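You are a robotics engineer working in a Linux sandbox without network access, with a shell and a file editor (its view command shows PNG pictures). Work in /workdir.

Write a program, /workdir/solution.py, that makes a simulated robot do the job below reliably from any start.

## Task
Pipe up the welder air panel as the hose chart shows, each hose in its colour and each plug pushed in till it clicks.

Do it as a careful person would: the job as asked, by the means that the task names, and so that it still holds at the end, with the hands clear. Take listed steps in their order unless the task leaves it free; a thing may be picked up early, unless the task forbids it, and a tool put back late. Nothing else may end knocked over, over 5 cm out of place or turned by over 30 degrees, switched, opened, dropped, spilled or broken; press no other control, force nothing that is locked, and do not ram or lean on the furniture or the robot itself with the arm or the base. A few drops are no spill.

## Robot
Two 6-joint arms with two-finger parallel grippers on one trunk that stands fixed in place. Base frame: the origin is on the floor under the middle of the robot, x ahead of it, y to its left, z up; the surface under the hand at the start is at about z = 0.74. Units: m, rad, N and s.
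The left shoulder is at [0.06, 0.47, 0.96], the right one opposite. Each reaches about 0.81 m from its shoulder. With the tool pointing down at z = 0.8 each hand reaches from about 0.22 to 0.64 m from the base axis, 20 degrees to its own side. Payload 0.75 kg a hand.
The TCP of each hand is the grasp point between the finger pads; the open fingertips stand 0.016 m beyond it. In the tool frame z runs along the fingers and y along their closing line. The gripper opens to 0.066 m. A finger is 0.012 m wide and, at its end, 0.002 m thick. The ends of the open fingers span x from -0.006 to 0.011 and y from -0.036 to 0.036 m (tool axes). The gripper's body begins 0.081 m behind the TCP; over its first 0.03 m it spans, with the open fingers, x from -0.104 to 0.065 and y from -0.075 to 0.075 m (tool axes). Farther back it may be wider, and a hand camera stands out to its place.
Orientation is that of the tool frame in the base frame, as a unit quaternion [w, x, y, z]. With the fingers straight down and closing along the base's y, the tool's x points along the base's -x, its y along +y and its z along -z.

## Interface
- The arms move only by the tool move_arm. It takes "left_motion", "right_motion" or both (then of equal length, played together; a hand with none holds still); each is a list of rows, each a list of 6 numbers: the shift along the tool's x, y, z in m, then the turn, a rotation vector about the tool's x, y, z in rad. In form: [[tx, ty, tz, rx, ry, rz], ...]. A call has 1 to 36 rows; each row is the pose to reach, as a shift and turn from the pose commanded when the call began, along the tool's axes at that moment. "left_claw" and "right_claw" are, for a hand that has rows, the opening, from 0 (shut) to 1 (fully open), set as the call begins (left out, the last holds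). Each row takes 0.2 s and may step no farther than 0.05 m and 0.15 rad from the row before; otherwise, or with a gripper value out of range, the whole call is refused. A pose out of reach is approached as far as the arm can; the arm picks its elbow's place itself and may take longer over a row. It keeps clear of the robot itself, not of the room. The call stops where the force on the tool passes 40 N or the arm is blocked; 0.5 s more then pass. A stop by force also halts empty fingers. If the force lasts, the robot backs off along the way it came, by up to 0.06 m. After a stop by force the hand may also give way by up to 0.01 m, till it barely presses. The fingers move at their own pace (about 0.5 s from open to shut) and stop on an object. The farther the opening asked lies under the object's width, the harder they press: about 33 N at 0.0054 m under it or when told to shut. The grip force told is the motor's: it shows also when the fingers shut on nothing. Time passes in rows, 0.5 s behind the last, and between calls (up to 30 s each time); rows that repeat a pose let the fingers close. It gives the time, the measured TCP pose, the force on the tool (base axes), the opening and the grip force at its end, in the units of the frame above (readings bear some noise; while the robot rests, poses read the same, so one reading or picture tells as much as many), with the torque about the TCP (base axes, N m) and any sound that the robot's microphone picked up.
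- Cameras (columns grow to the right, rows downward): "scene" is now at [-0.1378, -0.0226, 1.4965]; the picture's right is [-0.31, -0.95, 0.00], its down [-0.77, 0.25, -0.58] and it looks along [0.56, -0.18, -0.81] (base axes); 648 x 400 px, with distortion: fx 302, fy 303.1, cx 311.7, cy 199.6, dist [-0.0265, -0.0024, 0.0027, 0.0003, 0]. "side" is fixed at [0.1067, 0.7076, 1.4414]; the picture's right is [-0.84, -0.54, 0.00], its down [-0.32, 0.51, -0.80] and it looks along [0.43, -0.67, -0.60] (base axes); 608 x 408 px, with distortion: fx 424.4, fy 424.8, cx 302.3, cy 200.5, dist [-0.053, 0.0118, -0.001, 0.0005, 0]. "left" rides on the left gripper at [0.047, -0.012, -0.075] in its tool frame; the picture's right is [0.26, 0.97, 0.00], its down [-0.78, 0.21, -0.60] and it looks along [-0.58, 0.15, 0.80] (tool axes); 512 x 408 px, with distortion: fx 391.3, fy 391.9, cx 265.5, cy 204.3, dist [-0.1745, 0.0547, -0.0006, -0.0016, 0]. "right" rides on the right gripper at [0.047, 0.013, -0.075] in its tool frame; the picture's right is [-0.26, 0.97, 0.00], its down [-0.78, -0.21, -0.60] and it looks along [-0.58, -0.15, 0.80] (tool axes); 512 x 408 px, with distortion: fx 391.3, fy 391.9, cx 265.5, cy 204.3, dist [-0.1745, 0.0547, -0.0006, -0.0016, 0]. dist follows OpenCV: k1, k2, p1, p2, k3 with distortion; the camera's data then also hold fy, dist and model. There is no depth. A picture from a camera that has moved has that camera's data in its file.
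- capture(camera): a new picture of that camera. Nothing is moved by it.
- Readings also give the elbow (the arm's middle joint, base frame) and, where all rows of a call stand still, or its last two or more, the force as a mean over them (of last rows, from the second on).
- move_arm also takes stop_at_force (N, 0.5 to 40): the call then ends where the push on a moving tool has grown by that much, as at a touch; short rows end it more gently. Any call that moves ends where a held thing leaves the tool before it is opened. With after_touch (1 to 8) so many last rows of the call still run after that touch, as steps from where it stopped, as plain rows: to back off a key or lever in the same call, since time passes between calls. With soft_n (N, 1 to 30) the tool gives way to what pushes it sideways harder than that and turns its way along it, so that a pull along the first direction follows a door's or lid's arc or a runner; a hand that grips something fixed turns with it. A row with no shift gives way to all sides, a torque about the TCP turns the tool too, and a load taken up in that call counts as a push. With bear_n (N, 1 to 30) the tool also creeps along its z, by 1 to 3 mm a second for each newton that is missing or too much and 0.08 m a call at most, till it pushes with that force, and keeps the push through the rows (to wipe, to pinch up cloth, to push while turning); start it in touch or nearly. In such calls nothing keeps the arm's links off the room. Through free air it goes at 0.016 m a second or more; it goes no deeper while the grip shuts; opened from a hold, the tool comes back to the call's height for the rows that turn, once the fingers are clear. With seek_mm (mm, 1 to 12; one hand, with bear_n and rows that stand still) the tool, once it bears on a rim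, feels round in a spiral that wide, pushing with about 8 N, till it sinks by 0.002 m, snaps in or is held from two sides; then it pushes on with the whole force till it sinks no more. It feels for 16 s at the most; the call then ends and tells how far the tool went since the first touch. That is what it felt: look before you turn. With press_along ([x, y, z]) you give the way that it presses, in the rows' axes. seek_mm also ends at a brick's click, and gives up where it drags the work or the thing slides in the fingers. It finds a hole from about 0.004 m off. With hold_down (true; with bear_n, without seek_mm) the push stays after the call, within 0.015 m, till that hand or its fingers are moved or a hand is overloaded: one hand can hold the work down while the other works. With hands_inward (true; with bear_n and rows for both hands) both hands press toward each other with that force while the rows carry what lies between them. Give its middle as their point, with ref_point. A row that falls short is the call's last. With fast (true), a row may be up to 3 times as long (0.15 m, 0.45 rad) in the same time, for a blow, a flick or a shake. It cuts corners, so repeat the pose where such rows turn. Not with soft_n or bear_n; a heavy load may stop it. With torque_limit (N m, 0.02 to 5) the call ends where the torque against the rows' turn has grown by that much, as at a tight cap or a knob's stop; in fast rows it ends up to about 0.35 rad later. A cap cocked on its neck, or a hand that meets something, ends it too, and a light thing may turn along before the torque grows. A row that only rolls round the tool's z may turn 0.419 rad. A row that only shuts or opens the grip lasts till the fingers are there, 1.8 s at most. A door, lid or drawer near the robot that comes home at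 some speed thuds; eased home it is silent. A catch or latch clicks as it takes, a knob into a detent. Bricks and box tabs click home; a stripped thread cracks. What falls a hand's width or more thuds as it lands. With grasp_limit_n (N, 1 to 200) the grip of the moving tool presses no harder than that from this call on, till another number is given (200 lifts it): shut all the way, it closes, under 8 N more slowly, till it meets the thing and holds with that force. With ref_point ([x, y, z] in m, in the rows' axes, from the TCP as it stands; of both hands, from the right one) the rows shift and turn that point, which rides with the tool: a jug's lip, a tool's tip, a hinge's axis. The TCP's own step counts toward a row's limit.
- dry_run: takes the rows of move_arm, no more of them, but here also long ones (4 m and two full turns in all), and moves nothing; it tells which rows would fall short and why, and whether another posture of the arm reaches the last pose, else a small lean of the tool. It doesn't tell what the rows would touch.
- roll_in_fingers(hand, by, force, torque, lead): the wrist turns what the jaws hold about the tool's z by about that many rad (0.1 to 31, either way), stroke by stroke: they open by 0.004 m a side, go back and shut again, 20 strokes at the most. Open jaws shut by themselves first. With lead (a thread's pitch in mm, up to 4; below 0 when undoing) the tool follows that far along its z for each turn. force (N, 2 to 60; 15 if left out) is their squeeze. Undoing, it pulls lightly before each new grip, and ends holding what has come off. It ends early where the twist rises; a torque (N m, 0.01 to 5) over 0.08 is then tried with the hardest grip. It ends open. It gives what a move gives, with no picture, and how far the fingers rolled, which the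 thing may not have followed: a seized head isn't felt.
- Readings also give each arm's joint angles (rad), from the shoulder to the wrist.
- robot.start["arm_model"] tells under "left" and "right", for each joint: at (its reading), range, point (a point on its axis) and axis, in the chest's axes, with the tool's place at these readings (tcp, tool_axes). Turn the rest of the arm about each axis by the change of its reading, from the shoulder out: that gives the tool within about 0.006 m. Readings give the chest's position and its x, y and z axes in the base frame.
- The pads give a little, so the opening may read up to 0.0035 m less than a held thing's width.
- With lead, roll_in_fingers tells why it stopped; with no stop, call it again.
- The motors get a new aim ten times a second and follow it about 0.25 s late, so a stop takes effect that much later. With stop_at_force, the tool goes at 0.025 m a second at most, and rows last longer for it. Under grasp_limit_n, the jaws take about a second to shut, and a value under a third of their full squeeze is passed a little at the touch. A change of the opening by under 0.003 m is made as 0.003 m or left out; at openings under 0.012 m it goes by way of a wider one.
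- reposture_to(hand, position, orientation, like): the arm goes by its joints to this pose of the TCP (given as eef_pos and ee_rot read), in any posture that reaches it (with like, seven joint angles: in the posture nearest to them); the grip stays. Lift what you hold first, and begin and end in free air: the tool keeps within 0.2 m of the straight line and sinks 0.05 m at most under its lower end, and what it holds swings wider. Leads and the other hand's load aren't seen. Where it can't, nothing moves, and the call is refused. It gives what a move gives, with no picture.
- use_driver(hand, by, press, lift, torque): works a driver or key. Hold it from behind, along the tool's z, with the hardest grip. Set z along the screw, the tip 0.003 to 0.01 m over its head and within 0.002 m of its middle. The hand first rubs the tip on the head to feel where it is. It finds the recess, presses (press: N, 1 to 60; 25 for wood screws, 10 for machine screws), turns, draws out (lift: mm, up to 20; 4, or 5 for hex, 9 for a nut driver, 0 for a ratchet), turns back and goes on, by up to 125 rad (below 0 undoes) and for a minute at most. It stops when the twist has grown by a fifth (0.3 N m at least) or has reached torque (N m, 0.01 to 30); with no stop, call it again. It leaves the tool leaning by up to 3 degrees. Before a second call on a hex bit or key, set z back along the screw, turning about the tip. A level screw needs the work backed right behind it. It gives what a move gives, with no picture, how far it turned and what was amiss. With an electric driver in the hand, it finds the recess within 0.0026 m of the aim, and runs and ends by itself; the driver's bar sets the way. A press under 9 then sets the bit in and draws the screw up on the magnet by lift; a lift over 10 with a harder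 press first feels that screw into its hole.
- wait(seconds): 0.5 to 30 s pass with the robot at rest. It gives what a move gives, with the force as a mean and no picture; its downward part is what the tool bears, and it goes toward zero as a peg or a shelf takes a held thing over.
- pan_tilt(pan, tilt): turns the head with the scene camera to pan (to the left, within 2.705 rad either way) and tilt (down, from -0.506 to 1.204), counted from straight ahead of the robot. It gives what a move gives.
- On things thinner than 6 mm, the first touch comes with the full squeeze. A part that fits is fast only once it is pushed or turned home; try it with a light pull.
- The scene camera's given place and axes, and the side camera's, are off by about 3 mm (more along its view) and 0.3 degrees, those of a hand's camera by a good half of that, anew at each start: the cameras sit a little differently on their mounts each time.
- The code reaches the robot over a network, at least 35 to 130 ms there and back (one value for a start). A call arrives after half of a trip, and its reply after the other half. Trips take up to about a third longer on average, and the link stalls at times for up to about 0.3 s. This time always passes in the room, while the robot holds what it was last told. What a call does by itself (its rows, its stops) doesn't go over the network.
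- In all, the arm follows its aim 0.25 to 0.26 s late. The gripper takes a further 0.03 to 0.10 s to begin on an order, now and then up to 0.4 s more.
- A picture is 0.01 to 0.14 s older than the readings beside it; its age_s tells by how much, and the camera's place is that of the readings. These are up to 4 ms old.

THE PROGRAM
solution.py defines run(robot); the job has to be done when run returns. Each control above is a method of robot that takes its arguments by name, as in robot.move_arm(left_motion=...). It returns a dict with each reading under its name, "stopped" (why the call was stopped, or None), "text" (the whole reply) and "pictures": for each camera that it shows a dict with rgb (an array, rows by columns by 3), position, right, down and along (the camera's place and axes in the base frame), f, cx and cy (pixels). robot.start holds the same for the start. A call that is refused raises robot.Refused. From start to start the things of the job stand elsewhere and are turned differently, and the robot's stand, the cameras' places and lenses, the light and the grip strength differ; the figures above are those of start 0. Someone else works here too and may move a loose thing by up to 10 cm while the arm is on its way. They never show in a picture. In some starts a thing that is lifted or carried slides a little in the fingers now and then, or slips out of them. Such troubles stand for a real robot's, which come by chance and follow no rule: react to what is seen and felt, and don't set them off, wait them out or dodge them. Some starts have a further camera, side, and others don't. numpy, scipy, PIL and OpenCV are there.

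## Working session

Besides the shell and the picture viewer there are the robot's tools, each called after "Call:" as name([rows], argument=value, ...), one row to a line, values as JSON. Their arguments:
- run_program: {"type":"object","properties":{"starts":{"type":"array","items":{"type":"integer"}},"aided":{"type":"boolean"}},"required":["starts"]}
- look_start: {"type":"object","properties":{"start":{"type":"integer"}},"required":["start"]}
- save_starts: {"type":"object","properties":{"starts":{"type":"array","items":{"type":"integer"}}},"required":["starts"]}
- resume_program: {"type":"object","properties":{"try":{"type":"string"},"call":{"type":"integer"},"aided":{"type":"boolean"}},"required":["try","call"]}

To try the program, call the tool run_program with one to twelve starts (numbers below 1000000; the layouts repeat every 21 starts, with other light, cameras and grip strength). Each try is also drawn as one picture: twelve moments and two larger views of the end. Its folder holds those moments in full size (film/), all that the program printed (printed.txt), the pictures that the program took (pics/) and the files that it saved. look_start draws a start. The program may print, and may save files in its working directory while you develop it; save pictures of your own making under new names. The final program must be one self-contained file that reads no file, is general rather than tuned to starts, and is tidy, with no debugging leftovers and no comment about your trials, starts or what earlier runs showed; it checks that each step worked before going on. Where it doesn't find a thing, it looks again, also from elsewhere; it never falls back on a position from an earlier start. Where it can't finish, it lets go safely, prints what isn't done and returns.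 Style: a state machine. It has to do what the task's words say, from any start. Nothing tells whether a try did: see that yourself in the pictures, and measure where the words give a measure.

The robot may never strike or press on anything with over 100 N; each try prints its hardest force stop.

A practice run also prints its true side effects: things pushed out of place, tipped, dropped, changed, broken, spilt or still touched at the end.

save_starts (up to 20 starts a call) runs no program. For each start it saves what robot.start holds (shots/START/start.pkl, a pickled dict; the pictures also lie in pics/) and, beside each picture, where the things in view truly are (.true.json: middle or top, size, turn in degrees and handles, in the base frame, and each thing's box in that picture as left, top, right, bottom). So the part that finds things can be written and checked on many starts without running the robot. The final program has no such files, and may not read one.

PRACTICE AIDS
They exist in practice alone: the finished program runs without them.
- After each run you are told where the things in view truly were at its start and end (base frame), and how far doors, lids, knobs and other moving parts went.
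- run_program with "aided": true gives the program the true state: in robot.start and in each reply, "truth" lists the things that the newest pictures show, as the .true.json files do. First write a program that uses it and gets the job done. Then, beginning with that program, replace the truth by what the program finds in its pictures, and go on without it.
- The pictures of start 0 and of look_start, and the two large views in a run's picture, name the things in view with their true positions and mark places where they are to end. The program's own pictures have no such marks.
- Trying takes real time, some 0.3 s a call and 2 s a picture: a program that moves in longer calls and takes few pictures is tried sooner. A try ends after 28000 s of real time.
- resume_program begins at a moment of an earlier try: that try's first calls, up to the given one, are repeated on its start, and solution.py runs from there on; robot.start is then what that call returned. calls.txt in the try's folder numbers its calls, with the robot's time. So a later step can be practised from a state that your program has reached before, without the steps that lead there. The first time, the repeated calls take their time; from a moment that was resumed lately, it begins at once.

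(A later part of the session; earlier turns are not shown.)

Call:
run_program(starts=[0,1,2,5,7,13,23,25,27,28], aided=true)

```text
start 0: the program ran to its end; ended at 172 s after 96 calls; force stops 0; side effects: none; picture: runs/016_start0/film.png
truly, at the start (base frame, m): blue air hose middle [0.273, 0.181, 0.744]; blue hose plug middle [0.351, 0.263, 0.748], turned -56.0 degrees; blue hose plug middle [0.378, 0.223, 0.748], turned -56.0 degrees; red air hose middle [0.315, 0.291, 0.744]; red hose plug middle [0.413, 0.341, 0.748], turned -70.0 degrees; red hose plug middle [0.43, 0.296, 0.748], turned -70.0 degrees; yellow air hose middle [0.285, 0.08, 0.744]; yellow hose plug middle [0.363, 0.162, 0.748], turned -56.0 degrees; yellow hose plug middle [0.39, 0.123, 0.748], turned -56.0 degrees; black air hose middle [0.383, -0.053, 0.744]; black hose plug middle [0.493, -0.024, 0.748], turned -87.0 degrees; black hose plug middle [0.495, -0.072, 0.748], turned -87.0 degrees; green air hose middle [0.356, 0.123, 0.753]; green hose plug middle [0.462, 0.094, 0.748], turned -113.0 degrees; green hose plug middle [0.443, 0.051, 0.748], turned -113.0 degrees; yellow air hose middle [0.395, -0.258, 0.744]
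truly, at the end (base frame, m): blue air hose middle [0.273, 0.181, 0.744]; blue hose plug middle [0.352, 0.263, 0.748], turned -57.0 degrees; blue hose plug middle [0.378, 0.223, 0.748], turned -56.0 degrees; red air hose middle [0.326, 0.576, 0.744]; red hose plug middle [0.452, 0.604, 0.748], turned -89.0 degrees; red hose plug middle [0.381, 0.454, 0.748], turned -136.0 degrees; yellow air hose middle [0.285, 0.08, 0.744]; yellow hose plug middle [0.363, 0.162, 0.748], turned -56.0 degrees; yellow hose plug middle [0.39, 0.123, 0.748], turned -56.0 degrees; black air hose middle [0.383, -0.053, 0.744]; black hose plug middle [0.493, -0.024, 0.748], turned -87.0 degrees; black hose plug middle [0.495, -0.072, 0.748], turned -87.0 degrees; green air hose middle [0.356, 0.123, 0.753]; green hose plug middle [0.462, 0.094, 0.748], turned -113.0 degrees; green hose plug middle [0.443, 0.051, 0.748], turned -113.0 degrees; yellow air hose middle [0.395, -0.258, 0.744]
NOT seated 0 setbacks 0 clock 172 real 854

start 1: the program ran to its end; ended at 168 s after 96 calls; force stops 0; side effects: none; picture: runs/016_start1/film.png
truly, at the start (base frame, m): blue air hose middle [0.313, 0.268, 0.744]; blue hose plug middle [0.426, 0.26, 0.748], turned -106.0 degrees; blue hose plug middle [0.413, 0.214, 0.748], turned -106.0 degrees; red air hose middle [0.357, 0.376, 0.744]; red hose plug middle [0.463, 0.418, 0.748], turned -81.0 degrees; red hose plug middle [0.47, 0.371, 0.748], turned -81.0 degrees; yellow air hose middle [0.354, 0.138, 0.744]; yellow hose plug middle [0.464, 0.163, 0.748], turned -90.0 degrees; yellow hose plug middle [0.464, 0.115, 0.748], turned -90.0 degrees; black air hose middle [0.312, -0.058, 0.744]; black hose plug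 middle [0.419, -0.021, 0.748], turned -83.0 degrees; black hose plug middle [0.425, -0.068, 0.748], turned -83.0 degrees; green air hose middle [0.346, 0.037, 0.744]; green hose plug middle [0.453, 0.074, 0.748], turned -83.0 degrees; green hose plug middle [0.458, 0.027, 0.748], turned -83.0 degrees; yellow air hose middle [0.296, -0.276, 0.744]
truly, at the end (base frame, m): blue air hose middle [0.312, 0.252, 0.744]; blue hose plug middle [0.426, 0.249, 0.748], turned -102.0 degrees; blue hose plug middle [0.415, 0.213, 0.748], turned -98.0 degrees; red air hose middle [0.345, 0.571, 0.744]; red hose plug middle [0.45, 0.604, 0.748], turned -88.0 degrees; red hose plug middle [0.461, 0.554, 0.748], turned -87.0 degrees; yellow air hose middle [0.354, 0.138, 0.744]; yellow hose plug middle [0.464, 0.163, 0.748], turned -90.0 degrees; yellow hose plug middle [0.464, 0.115, 0.748], turned -90.0 degrees; black air hose middle [0.312, -0.058, 0.744]; black hose plug middle [0.419, -0.021, 0.748], turned -83.0 degrees; black hose plug middle [0.425, -0.068, 0.748], turned -83.0 degrees; green air hose middle [0.346, 0.037, 0.744]; green hose plug middle [0.453, 0.074, 0.748], turned -83.0 degrees; green hose plug middle [0.458, 0.027, 0.748], turned -83.0 degrees; yellow air hose middle [0.296, -0.276, 0.744]
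NOT seated 0 setbacks 0 clock 168 real 855

start 2: the program ran to its end; ended at 165 s after 95 calls; force stops 0; side effects: none; picture: runs/016_start2/film.png
truly, at the start (base frame, m): blue air hose middle [0.383, 0.117, 0.744]; blue hose plug middle [0.49, 0.154, 0.748], turned -81.0 degrees; blue hose plug middle [0.497, 0.106, 0.748], turned -81.0 degrees; red air hose middle [0.369, 0.217, 0.744]; red hose plug middle [0.473, 0.261, 0.748], turned -79.0 degrees; red hose plug middle [0.482, 0.214, 0.748], turned -79.0 degrees; yellow air hose middle [0.317, 0.027, 0.744]; yellow hose plug middle [0.415, 0.084, 0.748], turned -72.0 degrees; yellow hose plug middle [0.429, 0.038, 0.748], turned -72.0 degrees; black air hose middle [0.292, -0.138, 0.746]; black hose plug middle [0.405, -0.128, 0.748], turned -95.0 degrees; black hose plug middle [0.401, -0.17, 0.748], turned -95.0 degrees; green air hose middle [0.401, -0.112, 0.744]; green hose plug middle [0.512, -0.089, 0.748], turned -90.0 degrees; green hose plug middle [0.511, -0.137, 0.748], turned -90.0 degrees; yellow air hose middle [0.316, -0.346, 0.744]
truly, at the end (base frame, m): blue air hose middle [0.383, 0.115, 0.744]; blue hose plug middle [0.49, 0.154, 0.748], turned -79.0 degrees; blue hose plug middle [0.497, 0.106, 0.748], turned -81.0 degrees; red air hose middle [0.345, 0.461, 0.744]; red hose plug middle [0.458, 0.504, 0.748], turned -86.0 degrees; red hose plug middle [0.446, 0.387, 0.748], turned -113.0 degrees; yellow air hose middle [0.317, 0.027, 0.744]; yellow hose plug middle [0.415, 0.084, 0.748], turned -73.0 degrees; yellow hose plug middle [0.429, 0.038, 0.748], turned -72.0 degrees; black air hose middle [0.292, -0.138, 0.746]; black hose plug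 middle [0.405, -0.128, 0.748], turned -95.0 degrees; black hose plug middle [0.401, -0.17, 0.748], turned -95.0 degrees; green air hose middle [0.401, -0.112, 0.744]; green hose plug middle [0.512, -0.089, 0.748], turned -90.0 degrees; green hose plug middle [0.511, -0.137, 0.748], turned -90.0 degrees; yellow air hose middle [0.316, -0.346, 0.744]
NOT seated 0 setbacks 0 clock 165 real 851

start 5: the program ran to its end; ended at 170 s after 96 calls; force stops 0; side effects: none; picture: runs/016_start5/film.png
truly, at the start (base frame, m): blue air hose middle [0.304, 0.158, 0.744]; blue hose plug middle [0.415, 0.183, 0.748], turned -90.0 degrees; blue hose plug middle [0.415, 0.135, 0.748], turned -90.0 degrees; red air hose middle [0.314, 0.238, 0.744]; red hose plug middle [0.422, 0.275, 0.748], turned -84.0 degrees; red hose plug middle [0.427, 0.227, 0.748], turned -84.0 degrees; yellow air hose middle [0.287, 0.011, 0.744]; yellow hose plug middle [0.388, 0.061, 0.748], turned -76.0 degrees; yellow hose plug middle [0.399, 0.014, 0.748], turned -76.0 degrees; black air hose middle [0.318, -0.149, 0.744]; black hose plug middle [0.43, -0.134, 0.748], turned -95.0 degrees; black hose plug middle [0.426, -0.181, 0.748], turned -95.0 degrees; green air hose middle [0.398, -0.092, 0.744]; green hose plug middle [0.509, -0.067, 0.748], turned -89.0 degrees; green hose plug middle [0.509, -0.115, 0.748], turned -89.0 degrees; yellow air hose middle [0.381, -0.385, 0.748]
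truly, at the end (base frame, m): blue air hose middle [0.306, 0.147, 0.744]; blue hose plug middle [0.417, 0.176, 0.748], turned -85.0 degrees; blue hose plug middle [0.417, 0.135, 0.748], turned -84.0 degrees; red air hose middle [0.348, 0.477, 0.744]; red hose plug middle [0.453, 0.505, 0.748], turned -88.0 degrees; red hose plug middle [0.46, 0.482, 0.748], turned -76.0 degrees; yellow air hose middle [0.287, 0.011, 0.744]; yellow hose plug middle [0.388, 0.061, 0.748], turned -76.0 degrees; yellow hose plug middle [0.399, 0.014, 0.748], turned -76.0 degrees; black air hose middle [0.318, -0.149, 0.744]; black hose plug middle [0.43, -0.134, 0.748], turned -95.0 degrees; black hose plug middle [0.426, -0.181, 0.748], turned -95.0 degrees; green air hose middle [0.398, -0.092, 0.744]; green hose plug middle [0.509, -0.067, 0.748], turned -89.0 degrees; green hose plug middle [0.509, -0.115, 0.748], turned -89.0 degrees; yellow air hose middle [0.381, -0.385, 0.748]
NOT seated 0 setbacks 0 clock 170 real 817

start 7: the program ran to its end; ended at 121 s after 97 calls; force stops 0; side effects: none; picture: runs/016_start7/film.png
truly, at the start (base frame, m): blue air hose middle [0.273, 0.274, 0.744]; blue hose plug middle [0.373, 0.327, 0.748], turned -74.0 degrees; blue hose plug middle [0.386, 0.281, 0.748], turned -74.0 degrees; red air hose middle [0.382, 0.425, 0.744]; red hose plug middle [0.493, 0.401, 0.748], turned -114.0 degrees; red hose plug middle [0.473, 0.357, 0.748], turned -114.0 degrees; yellow air hose middle [0.401, 0.172, 0.744]; yellow hose plug middle [0.512, 0.197, 0.748], turned -90.0 degrees; yellow hose plug middle [0.512, 0.149, 0.748], turned -90.0 degrees; black air hose middle [0.363, -0.006, 0.744]; black hose plug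 middle [0.474, 0.016, 0.748], turned -91.0 degrees; black hose plug middle [0.473, -0.032, 0.748], turned -91.0 degrees; green air hose middle [0.315, 0.095, 0.744]; green hose plug middle [0.423, 0.128, 0.748], turned -85.0 degrees; green hose plug middle [0.427, 0.08, 0.748], turned -85.0 degrees; yellow air hose middle [0.333, -0.206, 0.744]
truly, at the end (base frame, m): blue air hose middle [0.273, 0.274, 0.744]; blue hose plug middle [0.373, 0.327, 0.748], turned -74.0 degrees; blue hose plug middle [0.386, 0.281, 0.748], turned -74.0 degrees; red air hose middle [0.382, 0.425, 0.744]; red hose plug middle [0.493, 0.401, 0.748], turned -114.0 degrees; red hose plug middle [0.473, 0.357, 0.748], turned -114.0 degrees; yellow air hose middle [0.401, 0.172, 0.744]; yellow hose plug middle [0.512, 0.197, 0.748], turned -90.0 degrees; yellow hose plug middle [0.512, 0.149, 0.748], turned -90.0 degrees; black air hose middle [0.363, -0.006, 0.744]; black hose plug middle [0.474, 0.016, 0.748], turned -91.0 degrees; black hose plug middle [0.473, -0.032, 0.748], turned -91.0 degrees; green air hose middle [0.315, 0.095, 0.744]; green hose plug middle [0.423, 0.128, 0.748], turned -85.0 degrees; green hose plug middle [0.427, 0.08, 0.748], turned -85.0 degrees; yellow air hose middle [0.333, -0.206, 0.744]
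NOT seated 0 setbacks 9 clock 121 real 335

start 13: the program ran to its end; ended at 167 s after 94 calls; force stops 0; side effects: none; picture: runs/016_start13/film.png
truly, at the start (base frame, m): blue air hose middle [0.374, 0.169, 0.744]; blue hose plug middle [0.487, 0.175, 0.748], turned -99.0 degrees; blue hose plug middle [0.48, 0.128, 0.748], turned -99.0 degrees; red air hose middle [0.344, 0.274, 0.744]; red hose plug middle [0.452, 0.309, 0.748], turned -85.0 degrees; red hose plug middle [0.457, 0.261, 0.748], turned -85.0 degrees; yellow air hose middle [0.348, 0.043, 0.744]; yellow hose plug middle [0.457, 0.072, 0.748], turned -87.0 degrees; yellow hose plug middle [0.46, 0.025, 0.748], turned -87.0 degrees; black air hose middle [0.394, -0.144, 0.744]; black hose plug middle [0.507, -0.129, 0.748], turned -95.0 degrees; black hose plug middle [0.503, -0.177, 0.748], turned -95.0 degrees; green air hose middle [0.288, -0.055, 0.744]; green hose plug middle [0.394, -0.015, 0.748], turned -82.0 degrees; green hose plug middle [0.401, -0.063, 0.748], turned -82.0 degrees; yellow air hose middle [0.328, -0.372, 0.744]
truly, at the end (base frame, m): blue air hose middle [0.372, 0.149, 0.744]; blue hose plug middle [0.486, 0.174, 0.748], turned -88.0 degrees; blue hose plug middle [0.481, 0.128, 0.748], turned -88.0 degrees; red air hose middle [0.341, 0.464, 0.744]; red hose plug middle [0.451, 0.503, 0.748], turned -88.0 degrees; red hose plug middle [0.452, 0.416, 0.748], turned -100.0 degrees; yellow air hose middle [0.348, 0.043, 0.744]; yellow hose plug middle [0.457, 0.072, 0.748], turned -87.0 degrees; yellow hose plug middle [0.46, 0.025, 0.748], turned -87.0 degrees; black air hose middle [0.394, -0.144, 0.744]; black hose plug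 middle [0.507, -0.129, 0.748], turned -95.0 degrees; black hose plug middle [0.503, -0.177, 0.748], turned -95.0 degrees; green air hose middle [0.288, -0.055, 0.744]; green hose plug middle [0.394, -0.015, 0.748], turned -82.0 degrees; green hose plug middle [0.401, -0.063, 0.748], turned -82.0 degrees; yellow air hose middle [0.328, -0.372, 0.744]
NOT seated 0 setbacks 0 clock 167 real 855

start 23: the program ran to its end; ended at 168 s after 95 calls; force stops 0; side effects: none; picture: runs/016_start23/film.png
truly, at the start (base frame, m): blue air hose middle [0.383, 0.117, 0.744]; blue hose plug middle [0.49, 0.154, 0.748], turned -81.0 degrees; blue hose plug middle [0.497, 0.107, 0.748], turned -81.0 degrees; red air hose middle [0.369, 0.217, 0.744]; red hose plug middle [0.473, 0.261, 0.748], turned -79.0 degrees; red hose plug middle [0.482, 0.214, 0.748], turned -79.0 degrees; yellow air hose middle [0.317, 0.027, 0.744]; yellow hose plug middle [0.415, 0.084, 0.748], turned -72.0 degrees; yellow hose plug middle [0.429, 0.038, 0.748], turned -72.0 degrees; black air hose middle [0.293, -0.138, 0.746]; black hose plug middle [0.405, -0.128, 0.748], turned -95.0 degrees; black hose plug middle [0.401, -0.17, 0.748], turned -95.0 degrees; green air hose middle [0.401, -0.112, 0.744]; green hose plug middle [0.512, -0.089, 0.748], turned -90.0 degrees; green hose plug middle [0.511, -0.137, 0.748], turned -90.0 degrees; yellow air hose middle [0.316, -0.346, 0.744]
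truly, at the end (base frame, m): blue air hose middle [0.383, 0.117, 0.744]; blue hose plug middle [0.49, 0.154, 0.748], turned -81.0 degrees; blue hose plug middle [0.497, 0.107, 0.748], turned -81.0 degrees; red air hose middle [0.337, 0.441, 0.744]; red hose plug middle [0.455, 0.502, 0.748], turned -80.0 degrees; red hose plug middle [0.422, 0.337, 0.748], turned -125.0 degrees; yellow air hose middle [0.317, 0.027, 0.744]; yellow hose plug middle [0.415, 0.084, 0.748], turned -72.0 degrees; yellow hose plug middle [0.429, 0.038, 0.748], turned -72.0 degrees; black air hose middle [0.293, -0.138, 0.746]; black hose plug middle [0.405, -0.128, 0.748], turned -95.0 degrees; black hose plug middle [0.401, -0.17, 0.748], turned -95.0 degrees; green air hose middle [0.401, -0.112, 0.744]; green hose plug middle [0.512, -0.089, 0.748], turned -90.0 degrees; green hose plug middle [0.511, -0.137, 0.748], turned -90.0 degrees; yellow air hose middle [0.316, -0.346, 0.744]
NOT seated 0 setbacks 0 clock 168 real 860

start 25: the program ran to its end; ended at 162 s after 95 calls; force stops 0; side effects: none; picture: runs/016_start25/film.png
truly, at the start (base frame, m): blue air hose middle [0.329, 0.33, 0.744]; blue hose plug middle [0.435, 0.371, 0.748], turned -81.0 degrees; blue hose plug middle [0.443, 0.323, 0.748], turned -81.0 degrees; red air hose middle [0.343, 0.455, 0.744]; red hose plug middle [0.453, 0.482, 0.748], turned -88.0 degrees; red hose plug middle [0.455, 0.434, 0.748], turned -88.0 degrees; yellow air hose middle [0.288, 0.261, 0.744]; yellow hose plug middle [0.402, 0.265, 0.748], turned -101.0 degrees; yellow hose plug middle [0.392, 0.218, 0.748], turned -100.0 degrees; black air hose middle [0.309, 0.066, 0.744]; black hose plug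 middle [0.419, 0.092, 0.748], turned -89.0 degrees; black hose plug middle [0.42, 0.044, 0.748], turned -89.0 degrees; green air hose middle [0.394, 0.183, 0.745]; green hose plug middle [0.473, 0.263, 0.748], turned -91.0 degrees; green hose plug middle [0.47, 0.214, 0.748], turned -93.0 degrees; yellow air hose middle [0.305, -0.153, 0.744]
truly, at the end (base frame, m): blue air hose middle [0.33, 0.329, 0.744]; blue hose plug middle [0.436, 0.37, 0.748], turned -80.0 degrees; blue hose plug middle [0.443, 0.323, 0.748], turned -81.0 degrees; red air hose middle [0.332, 0.656, 0.744]; red hose plug middle [0.45, 0.702, 0.748], turned -86.0 degrees; red hose plug middle [0.419, 0.557, 0.748], turned -127.0 degrees; yellow air hose middle [0.288, 0.261, 0.744]; yellow hose plug middle [0.402, 0.265, 0.748], turned -101.0 degrees; yellow hose plug middle [0.392, 0.218, 0.748], turned -100.0 degrees; black air hose middle [0.309, 0.066, 0.744]; black hose plug middle [0.419, 0.092, 0.748], turned -89.0 degrees; black hose plug middle [0.42, 0.044, 0.748], turned -89.0 degrees; green air hose middle [0.394, 0.183, 0.745]; green hose plug middle [0.473, 0.263, 0.748], turned -91.0 degrees; green hose plug middle [0.47, 0.214, 0.748], turned -93.0 degrees; yellow air hose middle [0.305, -0.153, 0.744]
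NOT seated 0 setbacks 0 clock 161 real 803

start 27: the program ran to its end; ended at 165 s after 95 calls; force stops 0; side effects: none; picture: runs/016_start27/film.png
truly, at the start (base frame, m): blue air hose middle [0.324, 0.179, 0.744]; blue hose plug middle [0.436, 0.201, 0.748], turned -91.0 degrees; blue hose plug middle [0.435, 0.153, 0.748], turned -91.0 degrees; red air hose middle [0.284, 0.332, 0.744]; red hose plug middle [0.396, 0.32, 0.748], turned -108.0 degrees; red hose plug middle [0.381, 0.275, 0.748], turned -108.0 degrees; yellow air hose middle [0.397, 0.081, 0.744]; yellow hose plug middle [0.508, 0.104, 0.748], turned -91.0 degrees; yellow hose plug middle [0.507, 0.056, 0.748], turned -91.0 degrees; black air hose middle [0.388, -0.097, 0.744]; black hose plug middle [0.501, -0.082, 0.748], turned -95.0 degrees; black hose plug middle [0.497, -0.13, 0.748], turned -95.0 degrees; green air hose middle [0.302, 0.002, 0.744]; green hose plug middle [0.415, 0.002, 0.748], turned -102.0 degrees; green hose plug middle [0.405, -0.045, 0.748], turned -102.0 degrees; yellow air hose middle [0.307, -0.292, 0.747]
truly, at the end (base frame, m): blue air hose middle [0.325, 0.175, 0.744]; blue hose plug middle [0.437, 0.199, 0.748], turned -89.0 degrees; blue hose plug middle [0.435, 0.153, 0.748], turned -89.0 degrees; red air hose middle [0.34, 0.511, 0.744]; red hose plug middle [0.453, 0.554, 0.748], turned -85.0 degrees; red hose plug middle [0.443, 0.443, 0.748], turned -110.0 degrees; yellow air hose middle [0.397, 0.081, 0.744]; yellow hose plug middle [0.508, 0.104, 0.748], turned -91.0 degrees; yellow hose plug middle [0.507, 0.056, 0.748], turned -91.0 degrees; black air hose middle [0.388, -0.097, 0.744]; black hose plug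 middle [0.501, -0.082, 0.748], turned -95.0 degrees; black hose plug middle [0.497, -0.13, 0.748], turned -95.0 degrees; green air hose middle [0.302, 0.002, 0.744]; green hose plug middle [0.415, 0.002, 0.748], turned -102.0 degrees; green hose plug middle [0.405, -0.045, 0.748], turned -102.0 degrees; yellow air hose middle [0.307, -0.292, 0.747]
NOT seated 0 setbacks 0 clock 165 real 816

start 28: the program ran to its end; ended at 130 s after 107 calls; force stops 0; side effects: none; picture: runs/016_start28/film.png
truly, at the start (base frame, m): blue air hose middle [0.273, 0.274, 0.744]; blue hose plug middle [0.373, 0.327, 0.748], turned -74.0 degrees; blue hose plug middle [0.386, 0.281, 0.748], turned -74.0 degrees; red air hose middle [0.383, 0.425, 0.744]; red hose plug middle [0.493, 0.401, 0.748], turned -114.0 degrees; red hose plug middle [0.474, 0.357, 0.748], turned -114.0 degrees; yellow air hose middle [0.401, 0.172, 0.744]; yellow hose plug middle [0.512, 0.197, 0.748], turned -90.0 degrees; yellow hose plug middle [0.512, 0.149, 0.748], turned -90.0 degrees; black air hose middle [0.363, -0.006, 0.744]; black hose plug middle [0.474, 0.016, 0.748], turned -91.0 degrees; black hose plug middle [0.473, -0.032, 0.748], turned -91.0 degrees; green air hose middle [0.315, 0.095, 0.744]; green hose plug middle [0.423, 0.128, 0.748], turned -85.0 degrees; green hose plug middle [0.427, 0.08, 0.748], turned -85.0 degrees; yellow air hose middle [0.333, -0.206, 0.744]
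truly, at the end (base frame, m): blue air hose middle [0.273, 0.274, 0.744]; blue hose plug middle [0.373, 0.327, 0.748], turned -74.0 degrees; blue hose plug middle [0.386, 0.281, 0.748], turned -74.0 degrees; red air hose middle [0.383, 0.425, 0.744]; red hose plug middle [0.493, 0.401, 0.748], turned -114.0 degrees; red hose plug middle [0.474, 0.357, 0.748], turned -114.0 degrees; yellow air hose middle [0.401, 0.172, 0.744]; yellow hose plug middle [0.512, 0.197, 0.748], turned -90.0 degrees; yellow hose plug middle [0.512, 0.149, 0.748], turned -90.0 degrees; black air hose middle [0.363, -0.006, 0.744]; black hose plug middle [0.474, 0.016, 0.748], turned -91.0 degrees; black hose plug middle [0.473, -0.032, 0.748], turned -91.0 degrees; green air hose middle [0.315, 0.095, 0.744]; green hose plug middle [0.423, 0.128, 0.748], turned -85.0 degrees; green hose plug middle [0.427, 0.08, 0.748], turned -85.0 degrees; yellow air hose middle [0.333, -0.206, 0.744]
NOT seated 0 setbacks 10 clock 130 real 350
```

```bash
cd /workdir/runs; for v in d h i j k l m n; do echo -n "$v: "; for n in 0 1 2 5 13 23 25 27; do grep -h "^TRIAL $v" 016_start$n/trace.txt | sed -E "s/TRIAL . //; s/ gap.*//; s/ -?[0-9]+\]/]/g; s/\/-?[0-9]+( |$)/\1/g; s/\[//g; s/\]//g; s/ (-?[0-9]+ -?[0-9]+\/)/>\1/"; done | tr '\n' '|'; echo; done; python ../dev/tr.py 016_start7 | cut -c1-150 | head
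```

```text
d: -31 -59/-52>-2 -72/-61|-152 157/68>-153 161/82|-19 -24/-29>23 -15/-27|-117 146/60>-115 153/74|-45 106/31>-31 124/45|-13 -18/-34>30 -11/-31|-50 97/28>-33 111/40|-57 102/33>-44 117/46|-18 -15/-27>28 -9/-27|-118 136/60>-112 146/73|-90 116/46>-80 127/60|
h: -109 -111/-94>-78 -125/-98|-210 153/88>-210 153/102|-26 57/10>2 77/20|-172 145/81>-172 148/96|-23 83/15>-4 101/29|-6 2/-24>34 13/-18|-61 105/34>-43 122/46|-22 58/6>6 81/19|-120 139/61>-114 150/74|-196 147/88>-195 149/102|-135 140/64>-119 151/77|
i: -103 141/51>-98 152/65|-21 -27/-28>23 -19/-27|-15 -12/-25>25 -2/-20|-71 120/42>-57 137/58|-72 137/45>-64 145/58|-82 119/45>-73 131/58|-73 123/42>-63 132/56|-91 139/49>-84 146/63|-57 102/31>-40 119/44|-65 103/36>-54 114/49|-83 116/45>-57 130/53|
j: -80 122/42>-68 137/54|-38 77/21>-21 97/35|-26 54/8>3 73/18|-151 154/73>-152 158/86|-124 160/66>-122 163/80|-141 152/69>-140 155/83|-46 93/27>-30 112/40|-63 -70/-64>-60 -91/-81|-140 150/68>-139 153/82|-21 -14/-22>6 -48/-42|-151 153/73>-108 157/74|
k: -21 67/10>4 102/24|-44 86/25>-31 103/39|-13 43/3>27 56/4|-88 132/53>-65 146/60|-80 127/48>-68 139/61|-22 -26/-28>-10 -62/-56|-48 94/27>-28 111/39|-39 86/22>-21 106/35|-57 100/30>-44 117/45|-56 92/29>-42 107/43|
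l: -73 128/41>-55 137/51|-14 9/-14>24 31/-4|-54 107/34>-42 123/48|-125 165/68>-98 168/74|-11 -13/-30>33 -3/-26|-103 149/55>-101 152/69|-81 125/44>-73 135/58|-27 70/13>-5 92/26|-41 84/20>-24 105/35|-129 169/64>-129 170/77|
m: -67 121/38>-50 134/49|-73 110/41>-64 120/54|-60 103/35>-46 119/48|-45 -57/-59>-3 -60/-59|-109 134/57>-104 144/70|-13 -11/-20>29 -1/-22|-86 124/46>-77 134/60|-77 112/40>-67 124/54|
n: -58 111/33>-40 126/44|-21 43/2>12 62/12|-129 164/67>-128 165/81|-7 -1/-27>34 10/-21|-175 165/82>-174 166/95|-48 -63/-57>-34 -82/-73|-14 5/-19>26 16/-15|-136 145/64>-135 150/79|

red1 t=12 #10 l 0.12 c0.0 at [-57 351 7]/-24/0 s0.92 g0.0
 !t=12 #10 grasp: the fingers closed to 0.0 mm
red1 t=25 #20 l 0.12 c0.0 at [-57 351 7]/-24/-0 s0.90 g0.0
 !t=25 #20 grasp: the fingers closed to 0.0 mm
red1 t=37 #30 l 0.12 c0.0 at [-57 351 7]/-23/1 s0.90 g0.0
 !t=37 #30 grasp: the fingers closed to 0.0 mm
red1 t=49 #40 l 0.12 c0.0 at [-57 351 7]/-24/0 s0.91 g0.0
 !t=49 #40 grasp: the fingers closed to 0.0 mm
red1 t=61 #50 l 0.12 c0.0 at [-57 351 7]/-24/-0 s0.92 g0.0
```

```bash
cd /workdir; ls; wc -l src/*.py; cat build.sh; cat src/a_base.py
```

```text
build.sh
dev
pics
runs
shots
solution.py
src
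src_008
src_010
src_012
start0
  240 src/a_base.py
   96 src/b_panel.py
  314 src/b_plug.py
   57 src/b_sheet.py
  318 src/c_arm.py
  433 src/d_plan.py
  458 src/e_job.py
 1916 total
#!/bin/bash
# usage: build.sh LIMIT [extra files]   (dev build)   |   build.sh final
cd /workdir
if [ "$1" = final ]; then cat src/[a-z]_*.py > solution.py; exit; fi
L=$1; shift
python - "$L" "$@" <<'P'
import sys,glob
s=''.join(open(f).read() for f in sorted(glob.glob('src/[a-z]_*.py')))
if 'def read_chart' not in s: s+=open('dev/stub.py').read()
s+=open('dev/tail.py').read().replace('LIMIT_PLACEHOLDER',sys.argv[1]).replace('EXTRA_PLACEHOLDER',''.join(open(f).read() for f in sys.argv[2:]))
open('solution.py','w').write(s); compile(s,'s','exec')
P
"""Pipes up the welder air panel as its hose chart shows.

The head camera finds the panel and reads the chart. The hand cameras find the plugs, and the
blue rings of the ports serve to calibrate each arm's joint readings while it works.
"""
import contextlib
import enum
import functools
import itertools
import typing

import cv2
import numpy as np
from scipy import ndimage
from scipy.linalg import block_diag
from scipy.optimize import linear_sum_assignment
from scipy.spatial.distance import cdist
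from scipy.spatial.transform import Rotation

MM = 0.001
AHEAD, LEFT, UP = np.eye(3)
HANDS = ("left", "right")
COLOURS = ("red", "blue", "yellow", "green", "black")

# The bench and the panel's make: ports per block from left to right, and their spacing.
TABLE_Z = 0.74
BLOCKS = (2, 3, 1, 4, 1, 3, 2)
PORT_PITCH, BLOCK_PITCH, PORT_HEIGHT = 42 * MM, 54 * MM, 50 * MM
RING_RADIUS, RING_INSIDE = 10.5 * MM, 6.05 * MM
PANEL_TOP = 0.14

# A plug, along its axis from the seam between the coloured sleeve and the steel barrel.
PLUG_RADIUS = 8 * MM
BOOT_END, SLEEVE_END, BARREL_END, TIP = -26 * MM, -18 * MM, 12 * MM, 28 * MM
REST_Z, SEATED_DEPTH = TABLE_Z + PLUG_RADIUS, TIP - BARREL_END

# A hose's length from seam to seam, its radius, and the step in which it is traced.
HOSE_LENGTH, HOSE_RADIUS, HOSE_STEP = 0.4, 3 * MM, 6 * MM

# The hull of one finger in tool axes, with y counted outward from its pad.
FINGER = MM * np.array([[7, 0, 17], [7, 1.5, 17], [-3, 0, 16.5], [-22, 5, -50], [-22, 30, -50],
                        [20, 30, -50], [15, 3, -50]])
FULL_OPENING = 66 * MM

# How many setbacks it takes until a plug is given up.
PATIENCE = 12


class Trouble(Exception):
    """A step did not work out."""


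# ---------------------------------------------------------------- geometry

def unit(v):
    return v / np.maximum(np.linalg.norm(v, axis=-1, keepdims=True), 1e-12)


def turn(vector):
    return cv2.Rodrigues(np.array(vector, float))[0]


def turn_vector(matrix):
    return Rotation.from_matrix(matrix).as_rotvec()


def pose(rotation=np.eye(3), position=(0, 0, 0)):
    result = np.eye(4)
    result[:3, :3], result[:3, 3] = rotation, position
    return result


def place(frame, points):
    return np.asarray(points, float) @ frame[:3, :3].T + frame[:3, 3]


def shifted(frame, shift):
    return pose(frame[:3, :3], frame[:3, 3] + shift)


def between(first, second, share):
    spin = turn_vector(first[:3, :3].T @ second[:3, :3])
    return pose(first[:3, :3] @ turn(spin * share), first[:3, 3] + share * (second - first)[:3, 3])


def heading(yaw, pitch=0.0):
    yaw, pitch = np.broadcast_arrays(yaw, pitch)
    return np.stack([np.cos(yaw) * np.cos(pitch), np.sin(yaw) * np.cos(pitch), np.sin(pitch)], -1)


def upright(axis):
    """The axes (forward, left, up) of a thing that points along axis."""
    left = unit(np.cross(UP, axis))
    return np.column_stack([axis, left, np.cross(axis, left)])


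def sample(image, pixels):
    """Bilinear samples of an image at pixels of any shape (..., 2)."""
    flat = pixels.reshape(-1, 2).astype(np.float32)
    count = len(flat)
    grid = np.resize(flat, (count // 512 + 1, 512, 2))
    values = cv2.remap(image, grid, None, cv2.INTER_LINEAR, borderMode=cv2.BORDER_REPLICATE)
    return values.reshape((-1,) + image.shape[2:])[:count].reshape(pixels.shape[:-1] + image.shape[2:])


class Plug:
    """Where a plug is: its seam and the way that it points."""

    def __init__(self, colour, seam, axis, score=0.0):
        self.colour, self.seam, self.axis, self.score = colour, np.array(seam), unit(np.array(axis)), score

    def at(self, along):
        return self.seam + along * self.axis

    def axes(self):
        """Its axes (forward, left, up), with left as near to y as can be."""
        up = unit(np.cross(self.axis, [0, 1, 0]))
        return np.column_stack([self.axis, np.cross(up, self.axis), up])

    def moved(self, frame):
        return Plug(self.colour, place(frame, self.seam), frame[:3, :3] @ self.axis, self.score)

    def hulls(self):
        """Corners of three convex bodies that make it up: the nipple, the body and the boot."""
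        angles = np.arange(8) * np.pi / 4
        circle = np.column_stack([np.cos(angles), np.sin(angles)]) @ upright(self.axis)[:, 1:].T
        parts = ((BARREL_END, TIP, 3.5 * MM), (SLEEVE_END, BARREL_END, 8.5 * MM), (-45 * MM, SLEEVE_END, 5 * MM))
        return [np.vstack([self.at(first) + radius * circle, self.at(last) + radius * circle])
                for first, last, radius in parts]


class Panel:
    """The row of ports; its frame has x into the ports, y to the left and z up."""

    STEPS = [step for size in BLOCKS for step in [BLOCK_PITCH] + [PORT_PITCH] * (size - 1)]
    SIDEWAYS = np.cumsum(STEPS).mean() - np.cumsum(STEPS)

    def __init__(self, x, y, yaw, z):
        self.frame = pose(turn(UP * yaw), (x, y, z))
        self.inward, self.left = self.frame[:3, 0], self.frame[:3, 1]
        self.middle = self.frame[:3, 3]
        self.ports = self.middle + self.SIDEWAYS[:, None] * self.left

    def local(self, points):
        return (points - self.middle) @ self.frame[:3, :3]

    def depth(self, plug, port):
        """How deep the plug's tip is in this port; below 0 if it is anywhere else."""
        depth, *beside = self.local(plug.at(TIP)) - self.local(self.ports[port])
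        return depth if np.hypot(*beside) < 5 * MM else -np.inf

    def seated(self, colour, port):
        """The plug as it sits when it is home in this port."""
        return Plug(colour, self.ports[port] - BARREL_END * self.inward, self.inward)


# ---------------------------------------------------------------- pictures

class View:
    """A picture, its camera, and per colour a map of how much each pixel has it."""

    def __init__(self, picture):
        self.rgb = np.asarray(picture["rgb"], np.float32) / 255
        self.smooth = cv2.GaussianBlur(self.rgb, (0, 0), 0.6)
        axes = np.column_stack([picture["right"], picture["down"], picture["along"]])
        self.frame = pose(Rotation.from_matrix(axes).as_matrix(), picture["position"])
        self.focal = np.array([picture["f"], picture.get("fy", picture["f"])], float)
        self.centre = np.array([picture["cx"], picture["cy"]], float)
        self.lens = np.array(picture.get("dist", np.zeros(5)), float)
        self.size = np.array(self.rgb.shape[1::-1])
        self.open = np.ones(self.rgb.shape[:2], np.float32)
        self.open[[0, 1, -2, -1]] = self.open[:, [0, 1, -2, -1]] = 0
        self.maps = {}

    @property
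    def eye(self):
        return self.frame[:3, 3]

    def distort(self, x, y):
        k1, k2, p1, p2, k3 = self.lens
        r2 = np.minimum(x * x + y * y, 2.0)
        scale = 1 + r2 * (k1 + r2 * (k2 + r2 * k3))
        return (x * scale + 2 * p1 * x * y + p2 * (r2 + 2 * x * x),
                y * scale + p1 * (r2 + 2 * y * y) + 2 * p2 * x * y)

    def project(self, points, frame=None):
        frame = self.frame if frame is None else frame
        seen = (points - frame[:3, 3]) @ frame[:3, :3]
        depth = np.maximum(seen[..., 2], 1e-3)
        x, y = np.clip(seen[..., 0] / depth, -3, 3), np.clip(seen[..., 1] / depth, -3, 3)
        return np.stack(self.distort(x, y), -1) * self.focal + self.centre

    def rays(self, pixels):
        wanted = (np.asarray(pixels, float) - self.centre) / self.focal
        ideal = wanted.copy()
        for _ in range(8):
            ideal += wanted - np.stack(self.distort(ideal[..., 0], ideal[..., 1]), -1)
        return unit(np.concatenate([ideal, np.ones_like(ideal[..., :1])], -1)) @ self.frame[:3, :3].T

    def on_plane(self, pixels, point, normal):
        rays = self.rays(pixels)
        return self.eye + rays * (((point - self.eye) @ normal) / (rays @ normal))[..., None]

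    def visible(self, pixels):
        return sample(self.open, pixels) > 0.99

    def hide(self, points, margin):
        """Blanks out the convex body with these corners, grown by margin pixels."""
        pairs = np.array(list(itertools.combinations(points, 2)))
        edges = pairs[:, :1] + np.linspace(0, 1, 9)[:, None] * (pairs[:, 1:] - pairs[:, :1])
        hull = cv2.convexHull(self.project(edges.reshape(-1, 3)).astype(np.int32))
        cv2.fillConvexPoly(self.open, hull, 0)
        cv2.polylines(self.open, [hull], True, 0, 2 * margin + 1)

    def colour(self, name):
        """From 0 to 1, how surely each pixel has this hose colour."""
        if name not in self.maps:
            self.maps[name] = np.clip(self.blackness() if name == "black" else self.tint(name), 0, 1).astype(np.float32)
        return self.maps[name]

    def tint(self, name):
        red, green, blue = np.moveaxis(self.smooth, -1, 0)
        lead, low, high = {"red": (red - np.maximum(green, blue), 0.22, 0.52),
                           "blue": (blue - np.maximum(red, green), 0.12, 0.38),
                           "green": (green - np.maximum(red, blue), 0.08, 0.32),
                           "yellow": (np.minimum(red, green) - blue, 0.22, 0.43)}[name]
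        return (lead / (self.smooth.max(-1) + 0.03) - low) / (high - low)

    def blackness(self):
        """Dark and grey, unlike a shadow, which has the bench's hue; thin highlights are smoothed over."""
        level = self.smooth.mean(-1)
        hue = self.smooth / (level[..., None] + 0.03)
        hue -= hue.mean(-1, keepdims=True)
        grey = np.median(hue[level < np.percentile(level, 12)], axis=0)
        tinge = np.linalg.norm(cv2.GaussianBlur(hue, (0, 0), 1.0) - grey, axis=-1)
        width = 1 + 2 * int(1.5 * MM * self.focal[0] / max(self.eye[2] - TABLE_Z, 0.1))
        level = cv2.morphologyEx(level, cv2.MORPH_OPEN, cv2.getStructuringElement(cv2.MORPH_ELLIPSE, (width, width)))
        return (1 - level / np.percentile(level, 88) - 2 * np.maximum(tinge - 0.03, 0)) / 0.9
```

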